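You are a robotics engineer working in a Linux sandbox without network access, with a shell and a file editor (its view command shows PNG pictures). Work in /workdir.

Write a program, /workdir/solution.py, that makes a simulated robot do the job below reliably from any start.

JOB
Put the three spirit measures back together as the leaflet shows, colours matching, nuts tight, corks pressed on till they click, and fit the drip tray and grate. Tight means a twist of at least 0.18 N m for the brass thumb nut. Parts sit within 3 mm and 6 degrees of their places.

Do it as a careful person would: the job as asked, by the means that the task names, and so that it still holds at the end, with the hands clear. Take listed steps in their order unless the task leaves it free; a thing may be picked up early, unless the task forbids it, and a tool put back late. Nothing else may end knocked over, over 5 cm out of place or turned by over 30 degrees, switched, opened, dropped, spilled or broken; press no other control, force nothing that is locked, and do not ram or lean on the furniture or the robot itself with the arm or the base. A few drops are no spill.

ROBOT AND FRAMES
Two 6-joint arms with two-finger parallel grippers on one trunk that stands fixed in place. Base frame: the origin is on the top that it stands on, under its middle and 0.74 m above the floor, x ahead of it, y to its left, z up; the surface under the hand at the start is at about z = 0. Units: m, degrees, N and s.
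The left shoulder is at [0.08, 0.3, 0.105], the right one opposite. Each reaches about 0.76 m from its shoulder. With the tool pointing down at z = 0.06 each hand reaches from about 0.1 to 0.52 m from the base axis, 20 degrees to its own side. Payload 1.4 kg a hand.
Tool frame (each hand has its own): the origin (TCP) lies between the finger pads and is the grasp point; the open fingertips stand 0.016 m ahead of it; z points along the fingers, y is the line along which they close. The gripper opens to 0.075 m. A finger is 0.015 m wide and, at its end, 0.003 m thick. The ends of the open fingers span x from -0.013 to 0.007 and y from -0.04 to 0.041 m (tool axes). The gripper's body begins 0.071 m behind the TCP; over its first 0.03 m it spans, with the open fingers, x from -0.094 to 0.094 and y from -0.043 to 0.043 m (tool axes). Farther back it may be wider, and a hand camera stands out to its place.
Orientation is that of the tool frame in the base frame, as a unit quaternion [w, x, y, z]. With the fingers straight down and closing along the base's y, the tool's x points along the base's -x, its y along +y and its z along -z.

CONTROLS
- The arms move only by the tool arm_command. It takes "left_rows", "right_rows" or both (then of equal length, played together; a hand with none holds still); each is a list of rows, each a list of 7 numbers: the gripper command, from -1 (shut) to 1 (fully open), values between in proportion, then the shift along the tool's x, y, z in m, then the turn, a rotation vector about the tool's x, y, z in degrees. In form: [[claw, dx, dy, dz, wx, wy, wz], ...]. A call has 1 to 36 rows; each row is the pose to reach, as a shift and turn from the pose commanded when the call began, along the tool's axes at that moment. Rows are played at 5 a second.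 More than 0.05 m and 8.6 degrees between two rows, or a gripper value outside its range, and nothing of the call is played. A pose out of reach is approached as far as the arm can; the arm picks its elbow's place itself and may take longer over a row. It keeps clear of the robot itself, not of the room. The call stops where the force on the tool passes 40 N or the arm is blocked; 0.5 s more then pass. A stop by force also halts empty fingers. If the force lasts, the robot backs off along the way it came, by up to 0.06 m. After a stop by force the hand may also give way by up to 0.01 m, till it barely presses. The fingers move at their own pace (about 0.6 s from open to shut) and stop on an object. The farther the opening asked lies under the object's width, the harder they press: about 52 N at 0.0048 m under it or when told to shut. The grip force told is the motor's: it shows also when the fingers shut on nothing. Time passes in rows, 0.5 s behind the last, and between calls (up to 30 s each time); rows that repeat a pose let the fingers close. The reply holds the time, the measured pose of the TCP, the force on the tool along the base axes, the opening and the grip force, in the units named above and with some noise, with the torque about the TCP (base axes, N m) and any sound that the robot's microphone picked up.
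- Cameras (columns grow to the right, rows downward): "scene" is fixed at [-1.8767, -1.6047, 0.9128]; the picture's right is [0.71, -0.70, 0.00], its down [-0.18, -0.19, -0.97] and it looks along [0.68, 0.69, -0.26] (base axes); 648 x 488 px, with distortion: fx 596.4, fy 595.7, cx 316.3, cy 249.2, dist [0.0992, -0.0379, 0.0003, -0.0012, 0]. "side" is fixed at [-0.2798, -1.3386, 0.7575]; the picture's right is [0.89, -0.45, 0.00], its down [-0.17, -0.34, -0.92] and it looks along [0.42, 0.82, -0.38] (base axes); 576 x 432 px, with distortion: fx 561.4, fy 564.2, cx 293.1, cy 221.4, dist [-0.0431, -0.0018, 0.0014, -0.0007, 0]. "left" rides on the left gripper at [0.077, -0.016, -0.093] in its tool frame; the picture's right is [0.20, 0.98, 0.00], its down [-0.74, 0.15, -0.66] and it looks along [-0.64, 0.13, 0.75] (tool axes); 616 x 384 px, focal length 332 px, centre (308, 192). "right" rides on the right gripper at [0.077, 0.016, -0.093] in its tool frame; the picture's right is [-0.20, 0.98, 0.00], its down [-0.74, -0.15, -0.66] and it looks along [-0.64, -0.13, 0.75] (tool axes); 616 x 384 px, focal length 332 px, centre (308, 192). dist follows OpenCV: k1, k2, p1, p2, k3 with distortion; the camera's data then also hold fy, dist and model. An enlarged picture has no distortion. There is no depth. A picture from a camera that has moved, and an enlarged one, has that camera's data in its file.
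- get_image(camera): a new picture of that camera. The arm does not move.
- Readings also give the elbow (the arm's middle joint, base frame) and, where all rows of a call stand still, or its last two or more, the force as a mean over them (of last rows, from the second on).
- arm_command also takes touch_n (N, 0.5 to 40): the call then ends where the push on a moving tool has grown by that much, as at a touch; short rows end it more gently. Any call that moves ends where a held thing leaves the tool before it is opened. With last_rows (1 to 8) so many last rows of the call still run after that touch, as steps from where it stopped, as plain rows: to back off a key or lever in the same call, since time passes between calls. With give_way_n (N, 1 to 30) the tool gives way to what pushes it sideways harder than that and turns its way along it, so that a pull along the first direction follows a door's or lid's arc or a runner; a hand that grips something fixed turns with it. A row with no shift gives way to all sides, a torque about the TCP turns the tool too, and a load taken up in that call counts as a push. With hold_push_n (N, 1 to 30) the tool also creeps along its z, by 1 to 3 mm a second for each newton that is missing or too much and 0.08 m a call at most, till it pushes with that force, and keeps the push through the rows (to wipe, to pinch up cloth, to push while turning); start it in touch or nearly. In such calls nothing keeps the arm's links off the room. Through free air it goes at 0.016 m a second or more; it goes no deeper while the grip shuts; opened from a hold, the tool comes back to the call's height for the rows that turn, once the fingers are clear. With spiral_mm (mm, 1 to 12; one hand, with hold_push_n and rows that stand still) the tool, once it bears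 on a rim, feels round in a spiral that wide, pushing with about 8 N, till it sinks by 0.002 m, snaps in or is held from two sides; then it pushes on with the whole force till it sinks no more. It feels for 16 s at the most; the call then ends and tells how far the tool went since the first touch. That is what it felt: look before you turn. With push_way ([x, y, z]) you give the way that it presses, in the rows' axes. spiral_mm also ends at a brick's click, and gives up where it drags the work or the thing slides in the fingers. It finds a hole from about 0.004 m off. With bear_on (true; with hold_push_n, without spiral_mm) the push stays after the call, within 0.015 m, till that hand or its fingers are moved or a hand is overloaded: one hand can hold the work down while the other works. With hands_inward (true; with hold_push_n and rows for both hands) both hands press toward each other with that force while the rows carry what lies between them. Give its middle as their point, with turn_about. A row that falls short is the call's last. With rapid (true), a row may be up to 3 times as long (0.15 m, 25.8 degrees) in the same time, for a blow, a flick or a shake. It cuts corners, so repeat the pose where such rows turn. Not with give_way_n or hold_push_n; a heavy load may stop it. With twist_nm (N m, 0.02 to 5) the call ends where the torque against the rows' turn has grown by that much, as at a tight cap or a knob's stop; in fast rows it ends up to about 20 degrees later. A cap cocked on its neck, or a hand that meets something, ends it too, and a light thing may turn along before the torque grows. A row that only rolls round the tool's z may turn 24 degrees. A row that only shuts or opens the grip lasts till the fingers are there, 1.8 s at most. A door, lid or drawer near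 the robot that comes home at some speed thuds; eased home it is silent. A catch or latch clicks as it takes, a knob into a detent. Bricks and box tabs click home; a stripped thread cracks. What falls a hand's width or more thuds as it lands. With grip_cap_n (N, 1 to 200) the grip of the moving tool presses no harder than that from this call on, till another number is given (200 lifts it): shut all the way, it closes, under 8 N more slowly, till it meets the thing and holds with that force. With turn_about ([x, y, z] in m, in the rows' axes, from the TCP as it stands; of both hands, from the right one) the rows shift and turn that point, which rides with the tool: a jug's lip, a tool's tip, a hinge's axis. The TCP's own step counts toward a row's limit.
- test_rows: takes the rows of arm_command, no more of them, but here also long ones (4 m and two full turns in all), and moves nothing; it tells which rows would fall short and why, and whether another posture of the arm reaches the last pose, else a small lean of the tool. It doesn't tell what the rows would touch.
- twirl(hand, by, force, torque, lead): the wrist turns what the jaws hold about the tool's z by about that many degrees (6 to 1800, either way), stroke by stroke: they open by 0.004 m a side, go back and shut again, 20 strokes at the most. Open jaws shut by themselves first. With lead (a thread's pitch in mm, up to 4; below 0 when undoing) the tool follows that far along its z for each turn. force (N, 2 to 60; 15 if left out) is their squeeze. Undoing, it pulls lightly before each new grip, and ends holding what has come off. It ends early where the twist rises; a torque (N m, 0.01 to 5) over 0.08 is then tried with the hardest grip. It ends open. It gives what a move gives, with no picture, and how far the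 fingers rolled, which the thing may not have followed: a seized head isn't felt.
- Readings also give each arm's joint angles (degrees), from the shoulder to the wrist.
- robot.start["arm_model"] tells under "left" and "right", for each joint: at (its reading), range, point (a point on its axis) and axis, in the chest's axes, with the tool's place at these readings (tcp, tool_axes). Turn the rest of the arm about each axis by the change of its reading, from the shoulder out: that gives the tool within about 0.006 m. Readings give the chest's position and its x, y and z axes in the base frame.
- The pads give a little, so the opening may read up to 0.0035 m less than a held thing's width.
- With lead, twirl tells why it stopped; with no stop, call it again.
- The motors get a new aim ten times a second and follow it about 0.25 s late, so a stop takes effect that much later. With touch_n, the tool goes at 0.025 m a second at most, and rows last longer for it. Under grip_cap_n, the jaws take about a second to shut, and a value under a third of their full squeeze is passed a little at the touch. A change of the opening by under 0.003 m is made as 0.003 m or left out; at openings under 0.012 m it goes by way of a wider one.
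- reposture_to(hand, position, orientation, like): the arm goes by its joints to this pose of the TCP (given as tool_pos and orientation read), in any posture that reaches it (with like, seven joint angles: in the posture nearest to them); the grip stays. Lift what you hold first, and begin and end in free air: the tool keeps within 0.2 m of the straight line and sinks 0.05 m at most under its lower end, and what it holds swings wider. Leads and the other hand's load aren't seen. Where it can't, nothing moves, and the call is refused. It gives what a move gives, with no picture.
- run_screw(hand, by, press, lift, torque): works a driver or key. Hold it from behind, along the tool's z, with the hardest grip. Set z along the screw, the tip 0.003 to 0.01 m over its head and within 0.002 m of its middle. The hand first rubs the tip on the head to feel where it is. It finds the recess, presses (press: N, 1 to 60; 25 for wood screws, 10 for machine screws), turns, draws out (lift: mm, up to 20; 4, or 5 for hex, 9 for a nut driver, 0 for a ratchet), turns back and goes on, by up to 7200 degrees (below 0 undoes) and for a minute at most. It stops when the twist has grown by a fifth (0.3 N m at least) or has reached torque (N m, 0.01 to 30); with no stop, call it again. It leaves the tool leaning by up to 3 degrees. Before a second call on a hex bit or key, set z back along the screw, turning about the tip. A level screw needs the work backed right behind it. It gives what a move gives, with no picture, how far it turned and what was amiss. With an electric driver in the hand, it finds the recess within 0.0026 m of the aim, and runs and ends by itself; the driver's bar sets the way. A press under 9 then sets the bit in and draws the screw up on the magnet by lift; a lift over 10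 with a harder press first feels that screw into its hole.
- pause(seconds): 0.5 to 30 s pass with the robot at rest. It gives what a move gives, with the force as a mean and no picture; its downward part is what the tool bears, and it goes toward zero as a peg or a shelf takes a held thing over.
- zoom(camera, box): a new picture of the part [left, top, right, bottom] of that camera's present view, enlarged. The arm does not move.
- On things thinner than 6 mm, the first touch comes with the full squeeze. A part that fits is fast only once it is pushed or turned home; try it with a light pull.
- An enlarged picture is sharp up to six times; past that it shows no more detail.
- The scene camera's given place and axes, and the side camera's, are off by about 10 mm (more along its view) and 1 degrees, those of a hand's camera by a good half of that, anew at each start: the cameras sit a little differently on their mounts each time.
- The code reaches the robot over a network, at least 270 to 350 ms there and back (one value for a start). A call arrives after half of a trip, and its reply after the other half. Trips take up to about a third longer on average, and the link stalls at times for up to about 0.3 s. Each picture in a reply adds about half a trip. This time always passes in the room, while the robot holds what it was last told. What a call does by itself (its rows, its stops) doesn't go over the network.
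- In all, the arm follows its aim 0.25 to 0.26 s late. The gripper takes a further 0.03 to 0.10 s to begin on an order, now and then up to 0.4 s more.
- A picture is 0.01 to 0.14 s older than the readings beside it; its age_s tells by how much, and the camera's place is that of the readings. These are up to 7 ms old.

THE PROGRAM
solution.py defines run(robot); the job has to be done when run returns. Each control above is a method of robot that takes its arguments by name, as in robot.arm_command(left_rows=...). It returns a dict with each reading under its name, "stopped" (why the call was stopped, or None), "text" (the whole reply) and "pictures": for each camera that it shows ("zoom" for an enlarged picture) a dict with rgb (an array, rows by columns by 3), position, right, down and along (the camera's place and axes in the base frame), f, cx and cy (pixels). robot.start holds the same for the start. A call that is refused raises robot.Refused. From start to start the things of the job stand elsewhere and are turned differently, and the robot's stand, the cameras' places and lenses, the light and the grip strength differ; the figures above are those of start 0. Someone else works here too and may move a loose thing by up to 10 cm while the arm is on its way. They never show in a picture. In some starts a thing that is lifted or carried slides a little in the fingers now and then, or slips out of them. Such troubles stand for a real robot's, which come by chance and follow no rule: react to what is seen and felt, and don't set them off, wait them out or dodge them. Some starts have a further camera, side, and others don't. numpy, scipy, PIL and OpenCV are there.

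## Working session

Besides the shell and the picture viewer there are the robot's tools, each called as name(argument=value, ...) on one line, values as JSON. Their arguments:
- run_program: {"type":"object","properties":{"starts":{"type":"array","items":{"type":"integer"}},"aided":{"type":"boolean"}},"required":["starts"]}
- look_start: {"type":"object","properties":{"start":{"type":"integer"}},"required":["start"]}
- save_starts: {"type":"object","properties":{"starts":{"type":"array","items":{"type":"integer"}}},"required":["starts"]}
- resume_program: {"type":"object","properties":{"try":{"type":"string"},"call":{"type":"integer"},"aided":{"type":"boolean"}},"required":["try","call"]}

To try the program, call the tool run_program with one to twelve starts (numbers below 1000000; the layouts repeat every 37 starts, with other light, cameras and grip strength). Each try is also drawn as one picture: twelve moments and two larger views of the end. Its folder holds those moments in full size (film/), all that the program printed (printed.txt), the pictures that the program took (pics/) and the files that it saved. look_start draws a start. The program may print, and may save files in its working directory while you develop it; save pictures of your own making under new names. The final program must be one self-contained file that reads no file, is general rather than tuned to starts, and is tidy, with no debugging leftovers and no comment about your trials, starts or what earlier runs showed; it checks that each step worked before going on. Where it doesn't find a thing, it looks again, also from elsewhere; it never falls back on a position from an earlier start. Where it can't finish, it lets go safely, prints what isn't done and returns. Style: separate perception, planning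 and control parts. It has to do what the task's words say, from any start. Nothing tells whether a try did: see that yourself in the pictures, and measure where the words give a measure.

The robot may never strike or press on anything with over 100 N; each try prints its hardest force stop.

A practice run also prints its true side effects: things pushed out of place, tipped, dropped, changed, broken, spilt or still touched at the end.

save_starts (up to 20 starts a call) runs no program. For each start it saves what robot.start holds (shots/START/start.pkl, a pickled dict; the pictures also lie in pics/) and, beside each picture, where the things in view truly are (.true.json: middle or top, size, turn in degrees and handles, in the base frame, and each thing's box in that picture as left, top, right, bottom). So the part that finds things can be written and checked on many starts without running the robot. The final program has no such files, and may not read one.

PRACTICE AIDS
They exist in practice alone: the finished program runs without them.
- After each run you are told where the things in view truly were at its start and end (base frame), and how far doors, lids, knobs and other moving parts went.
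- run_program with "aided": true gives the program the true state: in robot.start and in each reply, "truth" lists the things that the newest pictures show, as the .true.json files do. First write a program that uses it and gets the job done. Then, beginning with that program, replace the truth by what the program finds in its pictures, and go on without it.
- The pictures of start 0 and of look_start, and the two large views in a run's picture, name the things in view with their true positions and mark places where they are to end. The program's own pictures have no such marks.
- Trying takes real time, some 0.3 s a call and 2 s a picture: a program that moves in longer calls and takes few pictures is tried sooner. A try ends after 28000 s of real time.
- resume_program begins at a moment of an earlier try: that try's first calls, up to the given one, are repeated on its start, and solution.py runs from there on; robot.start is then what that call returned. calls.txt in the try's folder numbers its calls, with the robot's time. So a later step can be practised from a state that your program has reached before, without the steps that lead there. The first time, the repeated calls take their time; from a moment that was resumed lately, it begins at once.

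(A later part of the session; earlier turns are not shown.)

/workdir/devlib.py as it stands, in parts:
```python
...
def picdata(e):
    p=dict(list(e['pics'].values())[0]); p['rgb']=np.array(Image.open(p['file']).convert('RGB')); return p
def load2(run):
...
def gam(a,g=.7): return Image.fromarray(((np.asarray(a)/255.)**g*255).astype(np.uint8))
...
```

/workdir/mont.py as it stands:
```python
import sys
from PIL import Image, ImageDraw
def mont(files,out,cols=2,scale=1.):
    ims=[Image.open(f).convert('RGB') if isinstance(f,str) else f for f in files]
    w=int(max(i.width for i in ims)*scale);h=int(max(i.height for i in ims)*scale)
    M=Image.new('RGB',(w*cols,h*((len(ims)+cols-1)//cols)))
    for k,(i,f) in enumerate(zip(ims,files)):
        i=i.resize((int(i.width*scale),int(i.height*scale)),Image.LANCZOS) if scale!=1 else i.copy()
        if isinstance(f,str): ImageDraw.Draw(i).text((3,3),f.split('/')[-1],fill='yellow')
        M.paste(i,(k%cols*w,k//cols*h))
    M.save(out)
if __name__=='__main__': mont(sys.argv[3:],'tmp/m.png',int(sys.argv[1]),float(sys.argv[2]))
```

```bash
cd /workdir; cat src/find.py
```

```text
# ---------------------------------------------------------------- perception: finding things on the table
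# A tint is log(red / green) and log(blue / green); pictures carry it as the difference from the table's.

GREY = np.array([0.17, 0.11])
HUES = {'red': (-19, 15), 'orange': (-49, -19), 'tan': (-67, -49), 'yellow': (-105, -67),
        'green': (-165, -125), 'blue': (105, 155)}
BAND_TINTS = {'red': unit([1.1, 0.0]), 'green': unit([-0.56, -0.42]), 'yellow': unit([0.37, -0.97])}
OPAQUE = [RING, FLOAT, NUT, CORK, *HEADS.values()]
RESTING = np.array([0.01, 0.01, 0.004, 0.015, 0.015, 0.25])      # how far a part may lie from where it was spotted
LONG_RESTING = np.array([0.008, 0.012, 0.004, 0.012, 0.03, 0.04])   # the same for a long part, along its own axes
LONG_LEFT = np.array([0.005, 0.008, 0.004, 0.02, 0.1, 0.025])       # and from the place where it was left


def tint_of(rgb):
    tone = np.log(cv2.GaussianBlur(np.asarray(rgb, np.float32), (0, 0), 1.0) + 5)
    return tone[..., 0:3:2] - tone[..., 1:2]


def table_tint(rgb):
    """The commonest greenish tint of a picture."""
    tints, middle = tint_of(rgb).reshape(-1, 2), np.array([-0.14, -0.12], np.float32)
    for radius in (0.12, 0.09, 0.06):
        middle = np.median(tints[np.linalg.norm(tints - middle, axis=1) < radius], axis=0)
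    return middle


def bare_mask(picture):
    return (np.linalg.norm(picture.tint, axis=2) < 0.085) & (picture.blocked == 0)


def has_colour(tints, colour):
    red, blue = np.moveaxis(tints - GREY, -1, 0)
    hue, (low, high) = np.degrees(np.arctan2(blue, red)), HUES[colour]
    return (hue > low) & (hue <= high) & (np.hypot(red, blue) > (0.33 if colour == 'green' else 0.2))


def disc(radius):
    return cv2.getStructuringElement(cv2.MORPH_ELLIPSE, (2 * radius + 1, 2 * radius + 1))


class Part:
    """A part as it was seen; the larger 'trust', the better the sighting; 'sure' after a close look."""

    def __init__(self, kind, pose, trust=1.0):
        self.kind, self.pose, self.trust, self.sure = kind, pose, trust, False

    @property
    def middle(self):
        return self.pose @ self.kind.middle

    @property
    def length(self):
        """The direction of a long part; zero for a round one."""
        return self.pose.R[:, 1] * (not self.kind.round)

    @property
    def upright(self):
        return abs(self.pose.R[2, 2]) > 0.7

    def at_rest(self):
        """The same part in the nearest way of resting on a level top."""
        rest = max(self.kind.rests, key=lambda rest: -abs(rest.R[2, 2] - self.pose.R[2, 2]))
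        if not self.upright:
            yaw = heading_of(self.pose.R[:, 2])
        else:
            yaw = 0.0 if self.kind.round else heading_of(self.pose.R[:, 0])
        R = about(2, yaw) @ rest.R
        return Part(self.kind, Pose(self.middle - R @ self.kind.middle, R), self.trust)


def relatives(kind):
    """The kinds that this one may be mistaken for from afar."""
    if kind in TUBES.values():
        return list(TUBES.values())
    return [other for other in OPAQUE + [TRAY, GRATE] if other.colour == kind.colour]


def within_reach(point):
    return 0.06 < min(np.linalg.norm((point - base)[:2]) for base in ARM_BASE.values()) < 0.72


def turned_about(pose, pivot, degrees):
    return [pose.nudged(np.r_[0, 0, 0, 0, 0, np.radians(turn)], pivot) for turn in degrees]


def resting(rest, point, yaw=0.0):
    return Pose((point[0], point[1], 0), about(2, yaw)) @ rest


def resting_at(picture, pixel, kind, rest, yaw=0.0):
    """The pose of a part on the table whose middle shows at that pixel."""
    return resting(rest, picture.on_level(pixel, (rest @ kind.middle)[2]), yaw)


def ways_to_rest(kind, step=np.pi / 6):
    """Each rest with the yaws that look different."""
    lying = [(rest, np.arange(0, 2 * np.pi, step) if abs(rest.R[2, 2]) < 0.5 else [0.0]) for rest in kind.rests]
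    return [(rest, yaw) for rest, yaws in lying for yaw in yaws]


def tints_at(picture, points):
    """The tints at those of the points that show."""
    pixels = picture.project(points)
    return picture.sample(picture.tint, pixels[None])[0][picture.shows(pixels)]


def band_share(picture, kind, pose):
    """From 0 to 1: how clearly the near side of a tube shows bands of its colour in their places."""
    around = heading_of(pose.inv() @ picture.camera.p) + np.linspace(-1.0, 1.0, 11)
    ring = np.c_[np.cos(around), np.sin(around), 0 * around] * kind.half_size[0]
    shares = []
    for z in (np.mean(BAND), kind.height - np.mean(BAND)):
        band, below, above = (tints_at(picture, pose @ (ring + (z + dz) * UP)) for dz in (0, -0.008, 0.008))
        if min(len(band), len(below), len(above)) > 2:
            contrast = np.median(band, axis=0) - np.median(np.vstack([below, above]), axis=0)
            shares.append(np.clip((3 * contrast @ BAND_TINTS[kind.colour] - 2 * np.linalg.norm(contrast)) / 0.06, 0, 1))
    return np.mean(shares) if shares else 0.0


def colour_share(picture, kind, pose):
    """From 0 to 1: how much of an opaque part shows its colour."""
    tints = tints_at(picture, pose @ (kind.middle + (kind.hull - kind.middle) * (0.8, 0.8, 0.5)))
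    return min(1.0, has_colour(tints, kind.colour).mean() / 0.6) if len(tints) else 0.0


def outline_mask(picture, kind, pose, grow=0.0):
    """The pixels that a part covers, when it is grown on all sides."""
    pixels = picture.project(pose @ (kind.hull + grow * unit(kind.hull - kind.middle) + grow * np.sign(kind.hull) * (not kind.round)))
    mask = np.zeros_like(picture.blocked)
    cv2.fillConvexPoly(mask, cv2.convexHull(pixels.clip(-2e4, 2e4).round().astype(np.int32)), 1)
    return (mask > 0) & (picture.blocked == 0)


def lies_free(picture, kind, pose):
    """From 0 to 1: whether there is table round the part, and whether that shows through it if it is a tube."""
    inside, off_table = outline_mask(picture, kind, pose), np.linalg.norm(picture.tint, axis=2)
    rim = outline_mask(picture, kind, pose, 0.012) & ~outline_mask(picture, kind, pose, 0.004)
    if not inside.any() or not rim.any():
        return 0.0
    clear = np.mean(off_table[inside] < 0.1)
    filling = clear - 0.2 if kind in TUBES.values() else 1.0 if kind is GRATE and pose.R[2, 2] < 0.7 else 0.7 - clear
    return np.clip(min(np.mean(off_table[rim] < 0.085) - 0.5, filling) / 0.3, 0, 1)


def likeness(picture, kind, fit):
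    """From 0 to 1: how well the fitted part agrees with the picture in edges and in colour."""
    if fit.count < 12:
        return 0.0
    if not kind.round:
        return fit.support
    return fit.support * (0.5 + 0.5 * (band_share if kind in TUBES.values() else colour_share)(picture, kind, fit.pose))


def fit_part(picture, kind, pose, reach, spread=RESTING, turns=(0,), others=()):
    """The part near that pose; it is sought in one picture and then fitted to the others as well."""
    middle = pose @ kind.middle
    fit = fit_shape([picture, *others], kind.shape, pose, spread, middle, reach, turned_about(pose, middle, turns), 0.0012)
    return Part(kind, fit.pose, likeness(picture, kind, fit))


def seek_long(pictures, kind, pose, spread, reach=0.025):
    """The long part near that pose; it is sought in the first picture and then fitted to them all."""
    axes = np.kron(np.eye(2), about(2, heading_of(pose.R[:, 1]) - np.pi / 2))
    fit = seek_shape(pictures, kind.shape, pose, axes @ covariance_of(spread) @ axes.T, pose @ kind.middle, reach)
    lengthwise = fit.pose.R[:, 1]
    ends_shown = min(1.0, 0.0007 ** 2 * lengthwise @ fit.information[:3, :3] @ lengthwise)
    return Part(kind, fit.pose, likeness(pictures[0], kind, fit) * ends_shown)


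def identify(picture, part, kinds):
    """Of those kinds, the one that explains a close picture of a spotted part best, with its pose."""
    def attempts(kind, rest):
        if not kind.round:
            poses = [resting(rest, part.middle, heading_of(part.length) + turn) for turn in (np.pi / 2, -np.pi / 2)]
            return [seek_long([picture], kind, pose, LONG_RESTING) for pose in poses[:1 if rest is kind.rests[0] else 2]]
        lying = abs(rest.R[2, 2]) < 0.5
        return [fit_part(picture, kind, resting(rest, part.middle, yaw), 0.02 + kind.height / 4, turns=range(-40, 41, 10) if lying else (0,))
                for yaw in np.arange(4 if lying else 1) * np.pi / 2]

    options = [option for kind in kinds for option in attempts(kind, kind.rests[kind is CORK])]
    if max(option.trust for option in options) < 0.72:
        options += [option for kind in kinds for rest in kind.rests if rest is not kind.rests[kind is CORK]
                    for option in attempts(kind, rest)]
    return max(options, key=lambda option: option.trust).at_rest()


def seek_over(picture, kind, goal, highest):
    """The round part that has been left at its goal, or hangs over it, up to so high and perhaps askew."""
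    options = []
    for height in np.arange(0, highest, 0.012):
        level = goal.raised(height)
        middle = level @ kind.middle
        askew = [level.nudged(np.r_[0, 0, 0, tilt * np.cos(way), tilt * np.sin(way), 0], middle)
                 for tilt in (0.2, 0.4) for way in np.arange(8) * np.pi / 4]
        for starts in ([level], askew):
            fit = fit_shape([picture], kind.shape, level, [0.003, 0.003, 0.01, 0.2, 0.2, 0.05], middle, 0.008, starts, 0.0012)
            options.append(Part(kind, fit.pose, likeness(picture, kind, fit)))
    return max(options, key=lambda part: part.trust)


def opaque_parts(picture):
    """The coloured parts that lie free in the picture, told apart by hue and outline."""
    bare, found = bare_mask(picture), []
    for colour in HUES:
        mask = cv2.morphologyEx(has_colour(picture.tint, colour).astype(np.uint8), cv2.MORPH_OPEN, disc(1))
        for contour in cv2.findContours(mask, cv2.RETR_EXTERNAL, cv2.CHAIN_APPROX_NONE)[0]:
            outline = cv2.convexHull(contour)[:, 0].astype(np.float32)
            moments = cv2.moments(outline)
            if moments['m00'] < 40:
                continue
            pixel = np.array([moments['m10'], moments['m01']]) / moments['m00']
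            outward = unit(contour[:, 0] - pixel)
            around = contour[:, 0] + 5 * outward
            if picture.ray(pixel)[2] > -0.3 or picture.shows(around).mean() < 0.8:
                continue
            if picture.sample(bare.astype(np.uint8), around[None]).mean() < 0.4:
                continue
            options = []
            for kind in (kind for kind in OPAQUE if kind.colour == colour):
                for rest, yaw in ways_to_rest(kind):
                    pose = resting_at(picture, pixel, kind, rest, yaw)
                    model = cv2.convexHull(picture.project(pose @ kind.hull).astype(np.float32))
                    shared = cv2.intersectConvexConvex(outline, model)[0]
                    overlap = shared / (moments['m00'] + cv2.contourArea(model) - shared)
                    usual = rest is kind.rests[kind is CORK]
                    options.append(Part(kind, pose, overlap - 0.08 * (not usual)))
            found.append(max(options, key=lambda part: part.trust))
    return [part for part in found if part.trust > 0.62 and within_reach(part.middle)]


def tube_parts(picture, kinds, toppled):
    """The tubes of those kinds in the picture: fine lines on the table that fit a tube's outline and bands."""
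    detail = np.linalg.norm(cv2.GaussianBlur(picture.tone, (0, 0), 0.6) - cv2.GaussianBlur(picture.tone, (0, 0), 2.5), axis=2)
    solid = ((np.linalg.norm(picture.tint, axis=2) > 0.1) | (picture.blocked > 0)).astype(np.uint8)
    free = cv2.dilate(cv2.morphologyEx(solid, cv2.MORPH_OPEN, disc(4)), disc(5)) == 0
    if not free.any():
        return []
    size = 0.012 * picture.f / picture.camera.p[2]
    lines = cv2.GaussianBlur(np.minimum(detail - np.median(detail[free]), 0.04) * free, (0, 0), size)
    v, u = np.nonzero((lines == cv2.dilate(lines, disc(int(size)))) & (lines > 0.004))
    found = []
    for pixel in np.c_[u, v][np.argsort(-lines[v, u])][:8]:
        if picture.ray(pixel)[2] < -0.4 and within_reach(picture.on_level(pixel, 0.03)):
            options = [fit_part(picture, kind, resting_at(picture, pixel, kind, Pose()), 0.025) for kind in kinds]
            options += [fit_part(picture, kind, resting_at(picture, pixel, kind, kind.rests[1], yaw), 0.03, turns=range(-25, 26, 10))
                        for kind in kinds if toppled for yaw in np.arange(3) * np.pi / 3]
            found.append(max(options, key=lambda part: part.trust))
            found[-1].trust *= lies_free(picture, found[-1].kind, found[-1].pose)
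    return [part for part in found if part.trust > 0.2]


class Ground:
    """The table from above, put together from pictures: where it was seen bare, and where only covered."""

    def __init__(self, frame, low, high, step):
        self.frame, self.low, self.step = frame, np.array(low), step
        x, y = np.meshgrid(np.arange(low[0], high[0], step), np.arange(low[1], high[1], step), indexing='ij')
        self.points = frame @ np.stack([x, y, 0 * x], axis=-1)
        self.bare, self.grey = np.zeros((2,) + x.shape, bool)

    def take_in(self, pictures):
        for picture in pictures:
            pixels = picture.project(self.points)
            shown, tint = picture.shows(pixels), picture.sample(picture.tint, pixels)
            self.bare |= shown & (np.linalg.norm(tint, axis=2) < 0.085)
            self.grey |= shown & (np.linalg.norm(tint - GREY, axis=2) < 0.14)
        self.grey &= ~self.bare

    def cells(self, points):
        index = np.round(((self.frame.inv() @ points)[..., :2] - self.low) / self.step).astype(int)
        return tuple(np.moveaxis(np.clip(index, 0, np.subtract(self.bare.shape, 1)), -1, 0))

    def near(self, point, radius):
        return np.linalg.norm(self.points[..., :2] - point[:2], axis=2) < radius

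    def slabs(self, half_size, count, border=0.006):
        """The likeliest poses of a rectangle that is grey inside its border and has bare table round it, the best first."""
        margin = int((np.hypot(*half_size) + 0.03) / self.step)
        x, y = np.mgrid[-margin:margin + 1, -margin:margin + 1] * self.step
        grey, bare = self.grey.astype(np.float32), self.bare.astype(np.float32)
        yaws, scores = np.radians(np.arange(0, 180, 4)), []
        for yaw in yaws:
            out = np.maximum(np.abs(x * np.cos(yaw) + y * np.sin(yaw)) - half_size[0],
                             np.abs(y * np.cos(yaw) - x * np.sin(yaw)) - half_size[1])
            inside, rim = ((mask / mask.sum()).astype(np.float32) for mask in (out < -border, (out > 0.004) & (out < 0.022)))
            scores.append(np.minimum(cv2.filter2D(grey - bare, -1, inside), cv2.filter2D(bare - grey, -1, rim) + 0.15))
        best, poses = np.max(scores, axis=0), []
        for base in ARM_BASE.values():
            best[self.near(base, 0.09)] = -1
        while len(poses) < count and best.max() > 0.3:
            cell = np.unravel_index(best.argmax(), best.shape)
            poses.append(Pose(self.points[cell], about(2, yaws[np.argmax([score[cell] for score in scores])])))
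            best[self.near(self.points[cell], 0.1)] = -1
        return poses


def clearest(pictures, points, count):
    """The pictures that show the points best."""
    def merit(picture):
        return picture.shows(picture.project(points)).mean() - 0.5 * np.linalg.norm(picture.camera.p - points.mean(0))
    return sorted(pictures, key=merit, reverse=True)[:count]


def ground_of(pictures, level=0.0):
    ground = Ground(Pose(level * UP), (-0.3, -0.85), (0.85, 0.85), 0.005)
    ground.take_in(pictures)
    return ground


def find_station(pictures):
    """How well the station fits one hand's pictures, and its pose in them."""
    middle, half = np.add(PLATE_LOW, PLATE_HIGH) / 2 * (1, 1, 0), np.subtract(PLATE_HIGH, PLATE_LOW)[:2] / 2
    shape, found = base_shape(), [(0.0, None)]
    for slab in ground_of(pictures).slabs(half, 2):
        for pose in turned_about(slab @ Pose(-middle), slab.p, (0, 180)):
            for picture in clearest(pictures, pose @ shape.rows[::20, :3], 2):
                fit = fit_shape([picture], shape, pose, [0.03, 0.03, 0.02, 0.06, 0.06, 0.3], reach=0.04, blur=0.006,
                                starts=turned_about(pose, slab.p, range(-20, 21, 4)))
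                found.append((fit.support * min(1, fit.count / 400), fit.pose))
    return max(found, key=lambda pair: pair[0])


def long_parts(pictures, toppled):
    """The tray and the grate, as far as the pictures show them. Those given as toppled are also sought on their edges."""
    def best(picture, options):
        part = max(options, key=lambda part: part.trust)
        part.trust *= picture.shows(picture.project(part.pose @ part.kind.cells)).mean() * lies_free(picture, part.kind, part.pose)
        return part

    found = []
    for slab in ground_of(pictures).slabs((0.025, 0.108), 4):
        for picture in clearest(pictures, slab @ (TRAY.cells * (1.3, 1.1, 1)), 2):
            found.append(best(picture, [fit_part(picture, kind, slab, 0.02, turns=range(-8, 9, 2)) for kind in (TRAY, GRATE)]))
    for kind, picture in itertools.product(toppled, pictures):
        for slab in ground_of([picture], kind.half_size[0]).slabs((0.025, 0.108), 2, 0.022):
            poses = [resting(kind.rests[1], slab.p, heading_of(slab.R[:, 0]) + turn) for turn in (0, np.pi)]
            found.append(best(picture, [seek_long([picture], kind, pose, LONG_RESTING * (1, 2, 1, 1, 1, 2), 0.03) for pose in poses]))
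    return [part for part in found if part.trust > 0.45]


class Room:
    """What stands on and behind the table besides the job's things, as a field of distances.

    Whatever hides the table is taken to rise steeply from its front edge; behind the table stands the wall."""

    STEP, STEEPNESS, LOW_THING = 0.01, 3.3, 0.03

    def __init__(self, station):
        self.ground = Ground(station, (-0.9, -1.1), (0.7, 1.2), self.STEP)
        self.known, self.height, self.field = np.zeros_like(self.ground.bare), None, None
        self.known[self.ground.cells(station @ np.mgrid[-0.1:0.09:0.02, -0.14:0.15:0.02, 0:1].reshape(3, -1).T)] = True

    def take_in(self, pictures, parts):
        ground = self.ground
        ground.take_in(pictures)
        for part in parts:
            self.known[ground.cells(part.pose @ part.kind.cells)] = True
        clear = ndimage.binary_opening(ground.bare, disc(1)) | ndimage.binary_dilation(self.known, disc(3))
        for point in (np.zeros(3), *ARM_BASE.values()):
            clear |= ground.near(point, 0.13)
        row = np.arange(len(clear))[:, None]
        last_clear = np.maximum.accumulate(np.where(clear, row, -1), axis=0)
        height = np.where(last_clear < 0, 0, (row - last_clear) * self.STEP * self.STEEPNESS)
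        self.height = np.maximum(ndimage.grey_opening(height, size=(1, 6)), height.clip(None, self.LOW_THING))
        back = last_clear[-1]
        self.height[int(np.median(back[back > np.percentile(back, 90) - 8])):] = 1
        free = (np.arange(70) + 0.5) * self.STEP > self.height[..., None]
        self.field = ((ndimage.distance_transform_edt(free) - 0.7) * self.STEP).astype(np.float32)

    def distance(self, points):
        cells = (self.ground.frame.inv() @ points - (*self.ground.low, self.STEP / 2)) / self.STEP
        return ndimage.map_coordinates(self.field, cells.T, order=1, mode='nearest')
```

View /workdir/tmp/m.png

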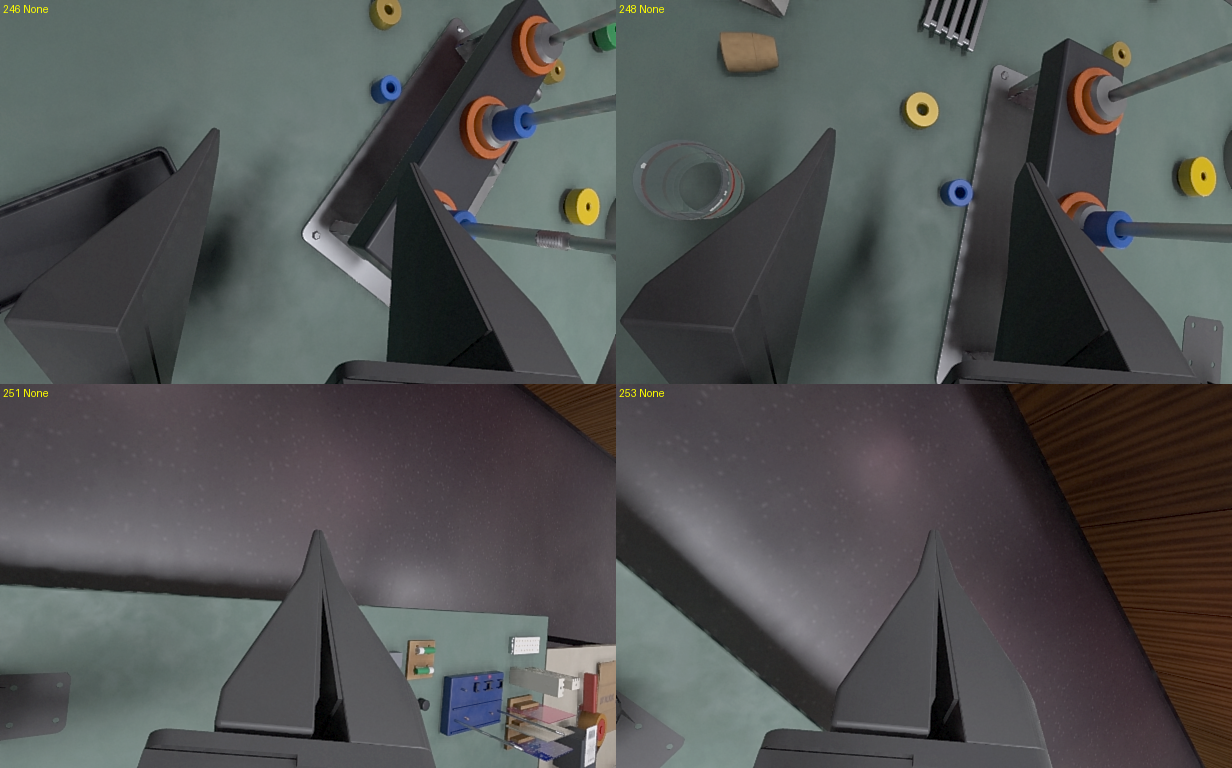

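```bash
cd /workdir; grep -B1 "no longer there" runs/03[13]_*/notes.txt | grep " take " | cut -c1-120; grep -h " take " runs/03[13]_*/notes.txt | awk '{print $(NF), $3, $4}' | sort -n | awk '$1>=0.45' | head -20 | tr '\n' ';'; echo; grep -v "station \|view " runs/033_start55/notes.txt | awk '$1>=1155 && $1<=1250' | cut -c1-150
```

```text
runs/033_start45/notes.txt- 159 take ring right [  6.3 -23.7   0.5] 0.04
runs/033_start45/notes.txt- 350 take red tube right [ 8.3 14.4  5.7] 0.3
runs/033_start45/notes.txt- 358 take red tube right [14.   0.7  3.7] 0.25
runs/033_start47/notes.txt- 291 take float right [-5.6 -7.9 -1.6] 0.03
runs/033_start47/notes.txt- 433 take yellow tube right [7.5 4.4 3. ] 0.33
runs/033_start47/notes.txt- 441 take yellow tube right [-1.7  8.4  2.1] 0.36
runs/033_start47/notes.txt- 449 take yellow tube right [ 7.  -3.1  2.5] 0.24
runs/033_start47/notes.txt- 457 take yellow tube right [2.5 9.4 8.4] 0.41
runs/033_start49/notes.txt- 571 take nut right [ 3.7 -1.1  1.3] 0.2
runs/033_start49/notes.txt- 713 take nut right [ 0.8 -3.9 -1.2] 0.29
runs/033_start49/notes.txt- 721 take nut right [ 3.7 -1.7  1.5] 0.18
runs/033_start49/notes.txt- 729 take nut right [ 2.7 -1.5  1.5] 0.25
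runs/033_start49/notes.txt- 737 take nut right [ 3.4 -2.1  1.2] 0.19
runs/033_start49/notes.txt- 745 take nut right [ 3.2 -2.6  0.5] 0.18
runs/033_start49/notes.txt- 753 take nut right [ 4.2 -2.   0.3] 0.21
runs/033_start49/notes.txt- 761 take nut right [ 3.  -2.1  0.5] 0.26
runs/033_start49/notes.txt- 769 take nut right [-0.2 18.  -3.1] 0.14
runs/033_start54/notes.txt- 211 take float left [-3.5 21.5 -4.5] 0.07
runs/033_start55/notes.txt- 222 take float right [11.9 12.9 12.9] 0.42
runs/033_start55/notes.txt- 265 take float right [16.6 16.5  8.7] 0.34
runs/033_start55/notes.txt- 273 take float right [9.7 3.4 4.7] 0.13
runs/033_start55/notes.txt- 387 take green tube right [15.4 13.7  4.7] 0.28
runs/033_start55/notes.txt- 395 take green tube right [22.3 -3.4  5. ] 0.28
runs/033_start55/notes.txt- 403 take green tube right [ 8.3 20.9  5.3] 0.3
degrees) left hand;0.48 yellow tube;0.5 ring right;0.51 tray left;0.53 ring left;0.57 tray right;0.6 cork right;0.6 tray left;0.61 tray left;0.62 grate left;0.62 grate left;0.63 grate right;0.63 tray left;0.63 yellow tube;0.64 grate right;0.64 tray left;0.64 tray left;0.64 tray left;0.64 tray left;0.65 cork right;
1158 inspect cork -> cork [0.183 0.067 0.008] [ 0.866 -0.5    0.   ] 0.73
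1158 move cork right cost 0.59 lean 75.0 None
1162 take cork right [-2.2 -0.5  7.7] 0.74
1172 gripped 0.0213 60.3 [8.4 1.9 2.3]
1174   held cork [-0.332 -0.033 -0.923] [ 0.  -1.1 -0.6] 0.76 126 gap 0.0213
1174 bring 0.4
1176   held cork [ 0.256  0.026 -0.474] [ 0.014  0.007 -0.203] 0.74 126 gap 0.0213
1179   held cork [ 0.     0.03  -0.031] [ 0.002 -0.053 -0.043] 0.79 126 gap 0.0213
1184 enter 18.0 [ 0.209 -0.189  0.191] [ 0.138 -0.226 -0.104]
1185   down 6.2 at 17.8 [6.6 2.6] [-3.4 -0.1  4.6]
1186   stirred 18.2 [7.5 3.1] [-1.6 -2.   2. ]
1188   held cork [-0.035 -0.016  0.025] [-0.016  0.397  0.232] 0.76 125 gap 0.0213
1192 enter 18.0 [-0.36   0.501 -0.166] [-0.104 -0.083  0.055]
1193   down 5.8 at 17.3 [3.4 0.9] [-8.5 -1.5  7.3]
1194   stirred 17.9 [5.6 0.8] [-2.2 -1.7  2.8]
1195 watch 2.0
1198   held cork [-0.1    0.029 -0.088] [-0.   1.4  0.3] 0.75 125 gap 0.0213
1200   aside [-0.11   0.047 -0.05 ] [-0.238  0.177  0.005] 0.61 True
1206 enter 18.0 [-0.609 -0.783 -0.753] [-0.402  0.01   0.107]
1207   down 5.2 at 17.2 [3.3 1.2] [-8.2 -2.2  7.3]
1208   stirred 17.7 [3.4 0.8] [-8.  -4.6  5. ]
1210   held cork [-0.273 -0.092  0.152] [-0.   1.9  0.4] 0.77 125 gap 0.0213
1212   aside [ 0.062 -0.287  0.029] [-0.123  0.362  0.002] 0.58 True
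1215 enter 18.0 [ 0.534 -0.3   -0.287] [ 0.068 -0.091 -0.202]
1216   down 5.7 at 18.2 [6.6 2.3] [-0.3 -1.1  4.7]
1217   stirred 18.3 [7.6 2.1] [-1.2 -2.3  2.2]
1219   held cork [ 0.092  0.147 -0.036] [-0.007 -0.127  0.053] 0.74 125 gap 0.0213
1221   aside [ 1.1 -0.4  0.4] [ 0.157  0.104 -0.005] 0.52 True
1224 enter 18.0 [0.036 0.278 0.022] [-0.015  0.022 -0.035]
1225   down 6.0 at 18.1 [3.7 0.2] [-6.3 -2.4  4.7]
1226   stirred 2.4 [ 2.9 -0.2] [-3.  -1.5  1.9]
1227   down 1.0 at 2.4 [ 3.2 -0.4] [-2.9 -2.2  3.6]
1232 check cork red [1.1 1.2 1.3] [ 1.2 -0.2  1.2] 0.69
1244   push 4 3.7 [ 4.6 -1.3] [-0.6 -1.6  3. ] 
1245   push 6 3.4 [ 4.4 -1.2] [0.4 1.4 7.2] 
1246   push 8 3.0 [ 5.5 -0.4] [ 0.1  3.  10.6] 
1247   push 10 2.8 [ 5.6 -1.3] [ 0.5  2.5 11.5] 
1248   push 12 2.2 [ 5.9 -2. ] [ 1.1  1.5 13.8] 
1249   push 14 1.5 [ 6.5 -2.6] [ 1.1  1.  13.5] 
1250   # heard: snap
1250   push 16 0.7 [ 6.5 -2.6] [ 0.6  0.2 17. ] snap
```

```bash
cd /workdir; python3 -c "
from devlib import *
from PIL import ImageDraw
ims=[]
for run,ns in (('033_start45',[159,350,358]),('033_start47',[291,433,449]),('033_start54',[211]),('033_start55',[222,265,273,387,395])):
    L=load2(run)
    for n in ns:
        im=gam(picdata(L[n-1])['rgb']);ImageDraw.Draw(im).text((3,3),f'{run[-2:]} {n}',fill='yellow');ims.append(im)
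mont(ims,'/workdir/tmp/m.png',4,0.75)" && echo ok; for r in 45:140:160 45:340:372 47:280:300 47:425:470 54:200:222 55:212:290 55:380:415; do IFS=: read a b c <<< "$r"; echo == $a; awk -v b=$b -v c=$c '$1>=b && $1<=c' runs/033_start$a/notes.txt | grep "inspect\|move\|take\|gripped" | cut -c1-120; done
```

```text
ok
== 45
 156 inspect ring -> ring [ 0.547 -0.017  0.003] [0. 0. 1.] 0.69
 156 move ring right cost 3.18 lean -30.0 None
 159 take ring right [  6.3 -23.7   0.5] 0.04
== 45
 346 inspect red tube -> red tube [0.151 0.117 0.023] [0. 0. 1.] 0.72
 346 move red tube right cost 0.73 lean 40.0 None
 350 take red tube right [ 8.3 14.4  5.7] 0.3
 355 inspect red tube -> red tube [0.151 0.117 0.024] [0. 0. 1.] 0.71
 355 move red tube right cost 0.83 lean 35.0 None
 358 take red tube right [14.   0.7  3.7] 0.25
 363 inspect red tube -> red tube [0.153 0.114 0.031] [0. 0. 1.] 0.74
 363 move red tube left cost 0.78 lean 40.0 None
 367 take red tube left [1.2 1.7 0.9] 0.75
== 47
 287 inspect float -> float [0.359 0.063 0.007] [0. 0. 1.] 0.76
 287 move float right cost 0.76 lean 35.0 None
 291 take float right [-5.6 -7.9 -1.6] 0.03
 298 inspect float -> float [0.31  0.087 0.011] [0. 0. 1.] 0.87
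 298 move float right cost 0.81 lean 35.0 None
== 47
 429 inspect yellow tube -> yellow tube [0.227 0.234 0.042] [0. 0. 1.] 0.67
 429 move yellow tube right cost 0.62 lean 45.0 None
 433 take yellow tube right [7.5 4.4 3. ] 0.33
 438 inspect yellow tube -> yellow tube [0.226 0.234 0.041] [0. 0. 1.] 0.68
 438 move yellow tube right cost 0.68 lean 45.0 None
 441 take yellow tube right [-1.7  8.4  2.1] 0.36
 446 inspect yellow tube -> yellow tube [0.23  0.238 0.043] [0. 0. 1.] 0.63
 446 move yellow tube right cost 0.94 lean 45.0 None
 449 take yellow tube right [ 7.  -3.1  2.5] 0.24
 454 inspect yellow tube -> yellow tube [0.226 0.233 0.042] [0. 0. 1.] 0.69
 454 move yellow tube right cost 1.53 lean 55.0 None
 457 take yellow tube right [2.5 9.4 8.4] 0.41
 462 inspect yellow tube -> yellow tube [0.227 0.234 0.042] [0. 0. 1.] 0.67
 462 move yellow tube right cost 2.0 lean -60.0 None
 465 take yellow tube right [ 0.  -1.2  1.7] 0.66
== 54
 208 inspect float -> float [0.428 0.114 0.006] [0. 0. 1.] 0.8
 208 move float left cost 0.72 lean 30.0 None
 211 take float left [-3.5 21.5 -4.5] 0.07
 217 inspect float -> float [ 0.116 -0.075  0.011] [0. 0. 1.] 0.86
 217 move float left cost 0.66 lean 30.0 None
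 220 take float left [-1.  -8.3  1.2] 0.81
== 55
 218 inspect float -> float [0.377 0.233 0.009] [0. 0. 1.] 0.81
 218 move float right cost 1.0 lean 40.0 None
 222 take float right [11.9 12.9 12.9] 0.42
 227 inspect float -> float [0.443 0.227 0.007] [0. 0. 1.] 0.81
 227 move float left cost 2.02 lean 45.0 None
 230 take float left [ 2.3 -2.6  1.6] 0.82
 238 gripped 0.0188 24.3 [ 1.3  0.9 -0. ]
 262 inspect float -> float [0.377 0.233 0.009] [0. 0. 1.] 0.79
 262 move float right cost 1.02 lean 40.0 None
 265 take float right [16.6 16.5  8.7] 0.34
 270 inspect float -> float [0.375 0.23  0.005] [0. 0. 1.] 0.82
 270 move float right cost 2.22 lean 40.0 None
 273 take float right [9.7 3.4 4.7] 0.13
 278 inspect float -> float [0.375 0.23  0.005] [0. 0. 1.] 0.82
 278 move float left cost 3.5 lean 25.0 [0.24 0.06 0.  ]
 281 take float left [ 4.  -0.   3.5] 0.81
 289 gripped 0.0193 22.5 [-0.585 -0.508 -0.394]
== 55
 383 inspect green tube -> green tube [0.334 0.121 0.032] [0. 0. 1.] 0.78
 383 move green tube right cost 0.57 lean 40.0 None
 387 take green tube right [15.4 13.7  4.7] 0.28
 392 inspect green tube -> green tube [0.33  0.121 0.032] [0. 0. 1.] 0.67
 392 move green tube right cost 0.63 lean 40.0 None
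 395 take green tube right [22.3 -3.4  5. ] 0.28
 400 inspect green tube -> green tube [0.331 0.12  0.032] [0. 0. 1.] 0.68
 400 move green tube right cost 0.87 lean 40.0 None
 403 take green tube right [ 8.3 20.9  5.3] 0.3
 408 inspect green tube -> green tube [0.331 0.12  0.031] [0. 0. 1.] 0.69
 408 move green tube left cost 1.38 lean 50.0 None
 411 take green tube left [ 2.5 -0.9  5.1] 0.73
```

View /workdir/tmp/m.png

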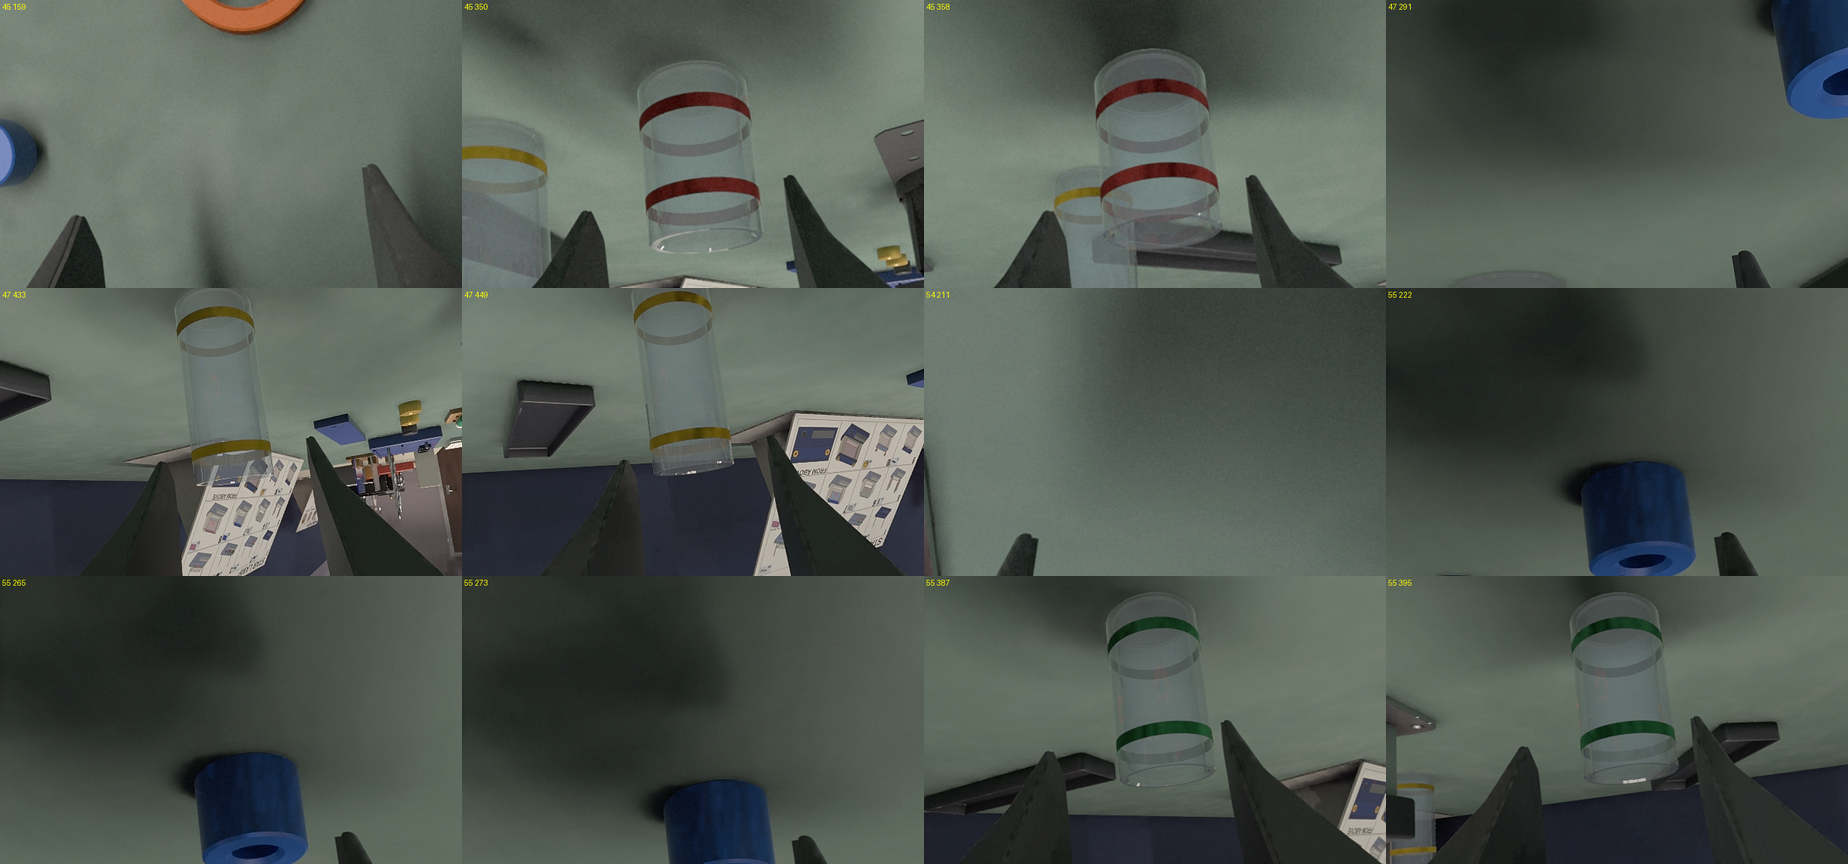

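```bash
cd /workdir; sed -n 1,300p src/track.py | grep -v '^$' | sed -n 1,75p; grep -n "def " src/track.py
```

```text
# ---------------------------------------------------------------- perception: fitting shapes to pictures
SLACK = 0.0003              # a solid does not hide what lies this little under its skin
EDGE_CONTRAST = 0.05        # change of log colour per pixel that counts as half an edge
class Shape:
    """Edge samples of a rigid thing, and the solids that may hide them."""
    def __init__(self):
        self.rows = np.zeros((0, 8))    # point, tangent, signed radius of a rounded edge, weight
        self.boxes = []                 # low corner, high corner
        self.posts = []                 # x, y, radius, bottom, top
    def _add(self, points, tangents, radius, weight):
        ones = np.ones((len(points), 1))
        self.rows = np.vstack([self.rows, np.hstack([points, tangents * ones, radius * ones, weight * ones])])
    def line(self, a, b, radius=0.0, step=0.003, weight=1.0, taper=0.0):
        a, b = np.array(a, float), np.array(b, float)
        n = max(2, round(np.linalg.norm(b - a) / step))
        share = (np.arange(n)[:, None] + 0.5) / n
        for side in (1, -1) if radius else (0,):
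            self._add(a + share * (b - a), unit(b - a), side * (radius + taper * share), weight)
    def outline(self, corners, **options):
        for a, b in zip(corners, np.roll(corners, 1, axis=0)):
            self.line(a, b, **options)
    def circle(self, radius, z, x=0.0, y=0.0, step=0.002, weight=1.0):
        t = np.linspace(0, 2 * np.pi, max(12, round(2 * np.pi * radius / step)), endpoint=False)
        self._add(np.c_[x + radius * np.cos(t), y + radius * np.sin(t), z + 0 * t],
                  np.c_[-np.sin(t), np.cos(t), 0 * t], 0.0, weight)
    def cylinder(self, radius, bottom, top, x=0.0, y=0.0, step=0.002, rims=(1, 1), weight=1.0):
        self.line((x, y, bottom), (x, y, top), radius, step, weight)
        for z, rim in zip((bottom, top), rims):
            if rim:
                self.circle(radius, z, x, y, step, weight * rim)
        self.posts.append((x, y, radius, bottom, top))
    def turned(self, profile, rings, step=0.0012):
        """A round body from its outer profile of (radius, z), with rings of (radius, z, weight) that show on it."""
        for (r0, z0), (r1, z1) in zip(profile, profile[1:]):
            if z1 - z0 > 2 * step:
                self.line((0, 0, z0), (0, 0, z1), r0, step, taper=r1 - r0)
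            slices = 1 + int(abs(r1 - r0) / 0.0007) if z1 > z0 else 0
            for a, b in zip(np.arange(slices) / max(slices, 1), np.arange(1, slices + 1) / max(slices, 1)):
                radius = min(r0 + (r1 - r0) * a, r0 + (r1 - r0) * b)
                self.posts.append((0, 0, radius, z0 + (z1 - z0) * a - SLACK * (a > 0), z0 + (z1 - z0) * b + SLACK * (b < 1)))
        for radius, z, weight in rings:
            self.circle(radius, z, step=step, weight=weight)
        return self
    def box(self, low, high, rounding=0.0, step=0.003, weight=1.0):
        ends = np.array([np.add(low, rounding), np.subtract(high, rounding)])
        for axis in range(3):
            if weight and ends[1, axis] - ends[0, axis] > step:
                for i, j in ((0, 0), (0, 1), (1, 0), (1, 1)):
                    a = np.empty(3)
                    a[axis], a[axis - 1], a[axis - 2] = ends[0, axis], ends[i, axis - 1], ends[j, axis - 2]
                    b = a.copy()
                    b[axis] = ends[1, axis]
                    self.line(a, b, rounding, step, weight)
        self.boxes.append((np.add(low, 0.3 * rounding), np.subtract(high, 0.3 * rounding)))
    def include(self, other, at, weight=1.0):
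        rows = other.rows.copy()
        rows[:, :3] += at
        rows[:, 7] *= weight
        self.rows = np.vstack([self.rows, rows[rows[:, 7] > 0]])
        self.boxes += [(low + at, high + at) for low, high in other.boxes]
        self.posts += [(x + at[0], y + at[1], r, z0 + at[2], z1 + at[2]) for x, y, r, z0, z1 in other.posts]
    def edges(self, eye):
        """Where the samples lie as seen from the eye: rounded edges move out to their silhouette."""
        points, tangents, radius = self.rows[:, :3], self.rows[:, 3:6], self.rows[:, 6:7]
        across = np.cross(tangents, points - eye)
        distance = np.linalg.norm(across, axis=1, keepdims=True) + 1e-9
        sine = np.clip(radius / distance, -0.9, 0.9)
        across /= distance
        return points + radius * (across * np.sqrt(1 - sine ** 2) + np.cross(tangents, across) * sine)
    def hides(self, points, eye):
        """Which of the points the solids hide from the eye."""
        ray = eye - points
        ray[np.abs(ray) < 1e-9] = 1e-9
        hidden = np.zeros(len(points), bool)
        for low, high in self.boxes:
12:    def __init__(self):
17:    def _add(self, points, tangents, radius, weight):
21:    def line(self, a, b, radius=0.0, step=0.003, weight=1.0, taper=0.0):
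28:    def outline(self, corners, **options):
32:    def circle(self, radius, z, x=0.0, y=0.0, step=0.002, weight=1.0):
37:    def cylinder(self, radius, bottom, top, x=0.0, y=0.0, step=0.002, rims=(1, 1), weight=1.0):
44:    def turned(self, profile, rings, step=0.0012):
57:    def box(self, low, high, rounding=0.0, step=0.003, weight=1.0):
69:    def include(self, other, at, weight=1.0):
77:    def edges(self, eye):
86:    def hides(self, points, eye):
108:    def __init__(self, data, camera):
116:    def project(self, points):
121:    def ray(self, pixels):
125:    def on_level(self, pixels, z):
129:    def shows(self, pixels, border=3):
135:    def block(self, points, grow=0.0):
145:    def block_balls(self, centres, radii, within):
152:    def without(self, *bodies, grow=0.0):
160:    def sample(self, image, pixels):
164:    def edge_strength(self, pixels, normals, reach):
173:    def edge_maps(self, scale):
187:    def view_of(self, shape, pose):
199:def best_shifts(picture, shape, poses, reach, covariance):
230:def match_edges(picture, shape, pose, blur):
248:    def __init__(self, pose, pivot, information, support, count):
252:def covariance_of(spread):
257:def fit_shape(pictures, shape, guess, spread, pivot=None, reach=0.003, starts=None, blur=0.0015):
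268:def seek_shape(pictures, shape, guess, spread, pivot, reach):
281:def refine(pictures, shape, pose, guess, covariance, pivot, blur):
```

```bash
cd /workdir; sed -n '/^def covariance_of/,$p' src/track.py; cat src/calib.py
```

```text
def covariance_of(spread):
    spread = np.asarray(spread, float)
    return spread if spread.ndim == 2 else np.diag(spread ** 2)


def fit_shape(pictures, shape, guess, spread, pivot=None, reach=0.003, starts=None, blur=0.0015):
    """Fits a shape's pose to pictures. The guess holds within 'spread' (six deviations or their covariance).

    It first seeks as far as 'reach' round the starts, or round the guess."""
    covariance = covariance_of(spread)
    pose = best_shifts(pictures[0], shape, starts or [guess], reach, covariance[:3, :3])[0]
    if reach > 0.015:
        pose = best_shifts(pictures[0], shape, [pose], reach / 3, covariance[:3, :3])[0]
    return refine(pictures, shape, pose, guess, covariance, guess.p if pivot is None else pivot, blur)


def seek_shape(pictures, shape, guess, spread, pivot, reach):
    """Like fit_shape, for a shape that fits fairly well in wrong poses too: many poses within the spread compete."""
    covariance = covariance_of(spread)
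    nudges = np.random.default_rng(0).multivariate_normal(np.zeros(6), covariance, 60) * np.linspace(0, 1.5, 60)[:, None]
    sight = unit(pivot - pictures[0].camera.p)
    starts = [guess.nudged(np.r_[sight * (x[:3] @ sight), x[3:]], pivot) for x in nudges]
    fits = [refine(pictures, shape, pose, guess, covariance, pivot, 0.0015)
            for pose in best_shifts(pictures[0], shape, starts, reach, covariance[:3, :3])[:8]]
    misses = np.array([fit.pose.offset_from(guess, pivot) for fit in fits])
    unlikely = (misses @ np.linalg.inv(covariance) * misses).sum(1)
    return fits[np.argmax([fit.support for fit in fits] - 0.003 * unlikely)]


def refine(pictures, shape, pose, guess, covariance, pivot, blur):
    """Draws the shape's edges from that pose onto those of the pictures, minding the guess and its covariance."""
    prior = np.linalg.inv(covariance)
    for share in (1, 1, 0.7, 0.5, 0.35, 0.25, 0.15, 0, 0, 0):
        information, pull, found, total, count = np.zeros((6, 6)), np.zeros(6), 0.0, 1e-9, 0
        for picture in pictures:
            pixel = np.linalg.norm(pose @ shape.rows[:, :3].mean(0) - picture.camera.p) / picture.f
            width = max(share * blur / pixel, 0.00025 / pixel, 1.0)
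            index, points, pixels, normals, offsets, odds = match_edges(picture, shape, pose, width)
            local = picture.camera.inv() @ points
            slope = np.c_[normals, -(normals * local[:, :2]).sum(1) / local[:, 2]] * picture.f / local[:, 2:]
            slope = slope @ picture.camera.R.T
            jacobian = np.c_[slope, np.cross(points - pivot, slope)]
            weight = odds * shape.rows[index, 7]
            information += jacobian.T @ (jacobian * weight[:, None]) / (2 * width) ** 2
            pull += jacobian.T @ (weight * offsets) / (2 * width) ** 2
            found, total, count = found + weight.sum(), total + shape.rows[index, 7].sum(), count + len(index)
        step = np.linalg.solve(information + prior, pull - prior @ pose.offset_from(guess, pivot))
        pose = pose.nudged(step, pivot)
    return Fit(pose, pivot, information, found / total, count)


# ---------------------------------------------------------------- perception: where the hands truly are

def gravity_torques(hand, q):
    """Roughly what the arm's weight puts on each joint (N m)."""
    (shoulder, elbow, wrist, swing, tcp), axes = arm_frames(hand, q)
    masses = [((shoulder + elbow) / 2, 1.3), ((elbow + wrist) / 2, 1.3), (swing + axes[3] @ (0, 0, 0.04), 0.4),
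              (tcp + axes[4] @ (-0.04, 0, -0.115), 0.9)]
    pitch = axes[0][:, 1]
    joints = [(shoulder, pitch, 0), (elbow, pitch, 1), (wrist, pitch, 2), (swing, axes[3][:, 2], 3),
              (swing, axes[4][:, 2], 3)]
    return np.array([0.0] + [9.81 * np.cross(UP, sum(m * (c - place) for c, m in masses[first:])) @ axis
                             for place, axis, first in joints])


class Calibration:
    """A Kalman filter for the station's place and for how the links stray from the joint readings.

    Each joint has an offset, a give under gravity, a play, and a part that holds for the present posture only."""

    LOCAL = np.radians([0.2, 0.25, 0.25, 0.35, 0.35, 0.35])
    SPREAD = np.r_[np.radians([1, 1, 1, 2.5, 2.5, 2.5, 0, 0.15, 0.15, 0.7, 0.7, 0.7, 0, 0, 0, 0.3, 0.3, 0.3]), LOCAL]
    FIT_NOISE = np.diag([0.00015] * 3 + [0.001] * 3) ** 2

    def __init__(self):
        size = len(self.SPREAD)
        self.slots = {hand: 3 + size * i + np.arange(size) for i, hand in enumerate(HANDS)}
        self.state = np.zeros(3 + 2 * size)
        self.covariance = np.diag(np.r_[0.02, 0.02, 0.06, self.SPREAD, self.SPREAD] ** 2)
        self.mounts = {hand: nominal_mount(hand) for hand in HANDS}

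    @property
    def station(self):
        return Pose((*self.state[:2], 0), about(2, self.state[2]))

    def place_station(self, pose):
        self.state[:3] = (*pose.p[:2], heading_of(pose.R[:, 0]))

    @staticmethod
    def terms(hand, q):
        load = gravity_torques(hand, q)
        return np.hstack([np.eye(6), np.diag(load), np.diag(np.tanh(load / 0.1)), np.eye(6)])

    def stray(self, hand, q):
        return self.terms(hand, q) @ self.state[self.slots[hand]]

    def tool(self, hand, reading):
        return forward(hand, reading + self.stray(hand, reading))

    def camera(self, hand, reading):
        return self.tool(hand, reading) @ self.mounts[hand]

    def moved(self, hand, distance):
        """The farther the hand has gone, the less of the last posture's own error is left."""
        local, kept = self.slots[hand][-6:], np.exp(-distance / 0.25)
        self.state[local] *= kept
        self.covariance[local] *= kept
        self.covariance[:, local] *= kept
        self.covariance[local, local] += (1 - kept ** 2) * self.LOCAL ** 2

    def apparent_shift(self, hand, reading, pivot):
        """How each entry of the state shifts and turns the station about the pivot, as this camera sees it."""
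        effect = np.zeros((6, len(self.state)))
        effect[0, 0] = effect[1, 1] = effect[5, 2] = 1
        effect[:3, 2] = np.cross(UP, pivot - self.station.p)
        joints = jacobian(hand, reading)
        joints[:3] += np.cross(joints[3:].T, pivot - forward(hand, reading).p).T
        effect[:, self.slots[hand]] = -joints @ self.terms(hand, reading)
        return effect

    def spread(self, hand, reading, pivot):
        effect = self.apparent_shift(hand, reading, pivot)
        return effect @ self.covariance @ effect.T + self.FIT_NOISE

    def learn(self, hand, reading, fit):
        """Takes in a fit of the station that was made with this filter's station as guess and its spread."""
        spread = self.spread(hand, reading, fit.pivot)
        gain = self.covariance @ self.apparent_shift(hand, reading, fit.pivot).T @ np.linalg.inv(spread)
        self.state += gain @ fit.pose.offset_from(self.station, fit.pivot)
        self.covariance -= gain @ (spread - np.linalg.inv(np.linalg.inv(spread) + fit.information)) @ gain.T


def fit_mount(hand, pictures):
    """Where the camera sits on the hand, from pictures of the open fingers that are set in the tool frame."""
    mount, shape = nominal_mount(hand), fingers_shape(FULL_OPENING)
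    spread = [0.005] * 3 + [0.004] * 3
    fits = [fit_shape(pictures, shape, Pose(), spread, mount.p, reach=0.014, starts=[Pose(mount.R[:, 2] * depth)], blur=0.001)
            for depth in (-0.008, -0.004, 0.0, 0.004, 0.008)]
    best = max(fits, key=lambda fit: fit.support)
    return best.pose.inv() @ mount if best.support > 0.55 else None
```

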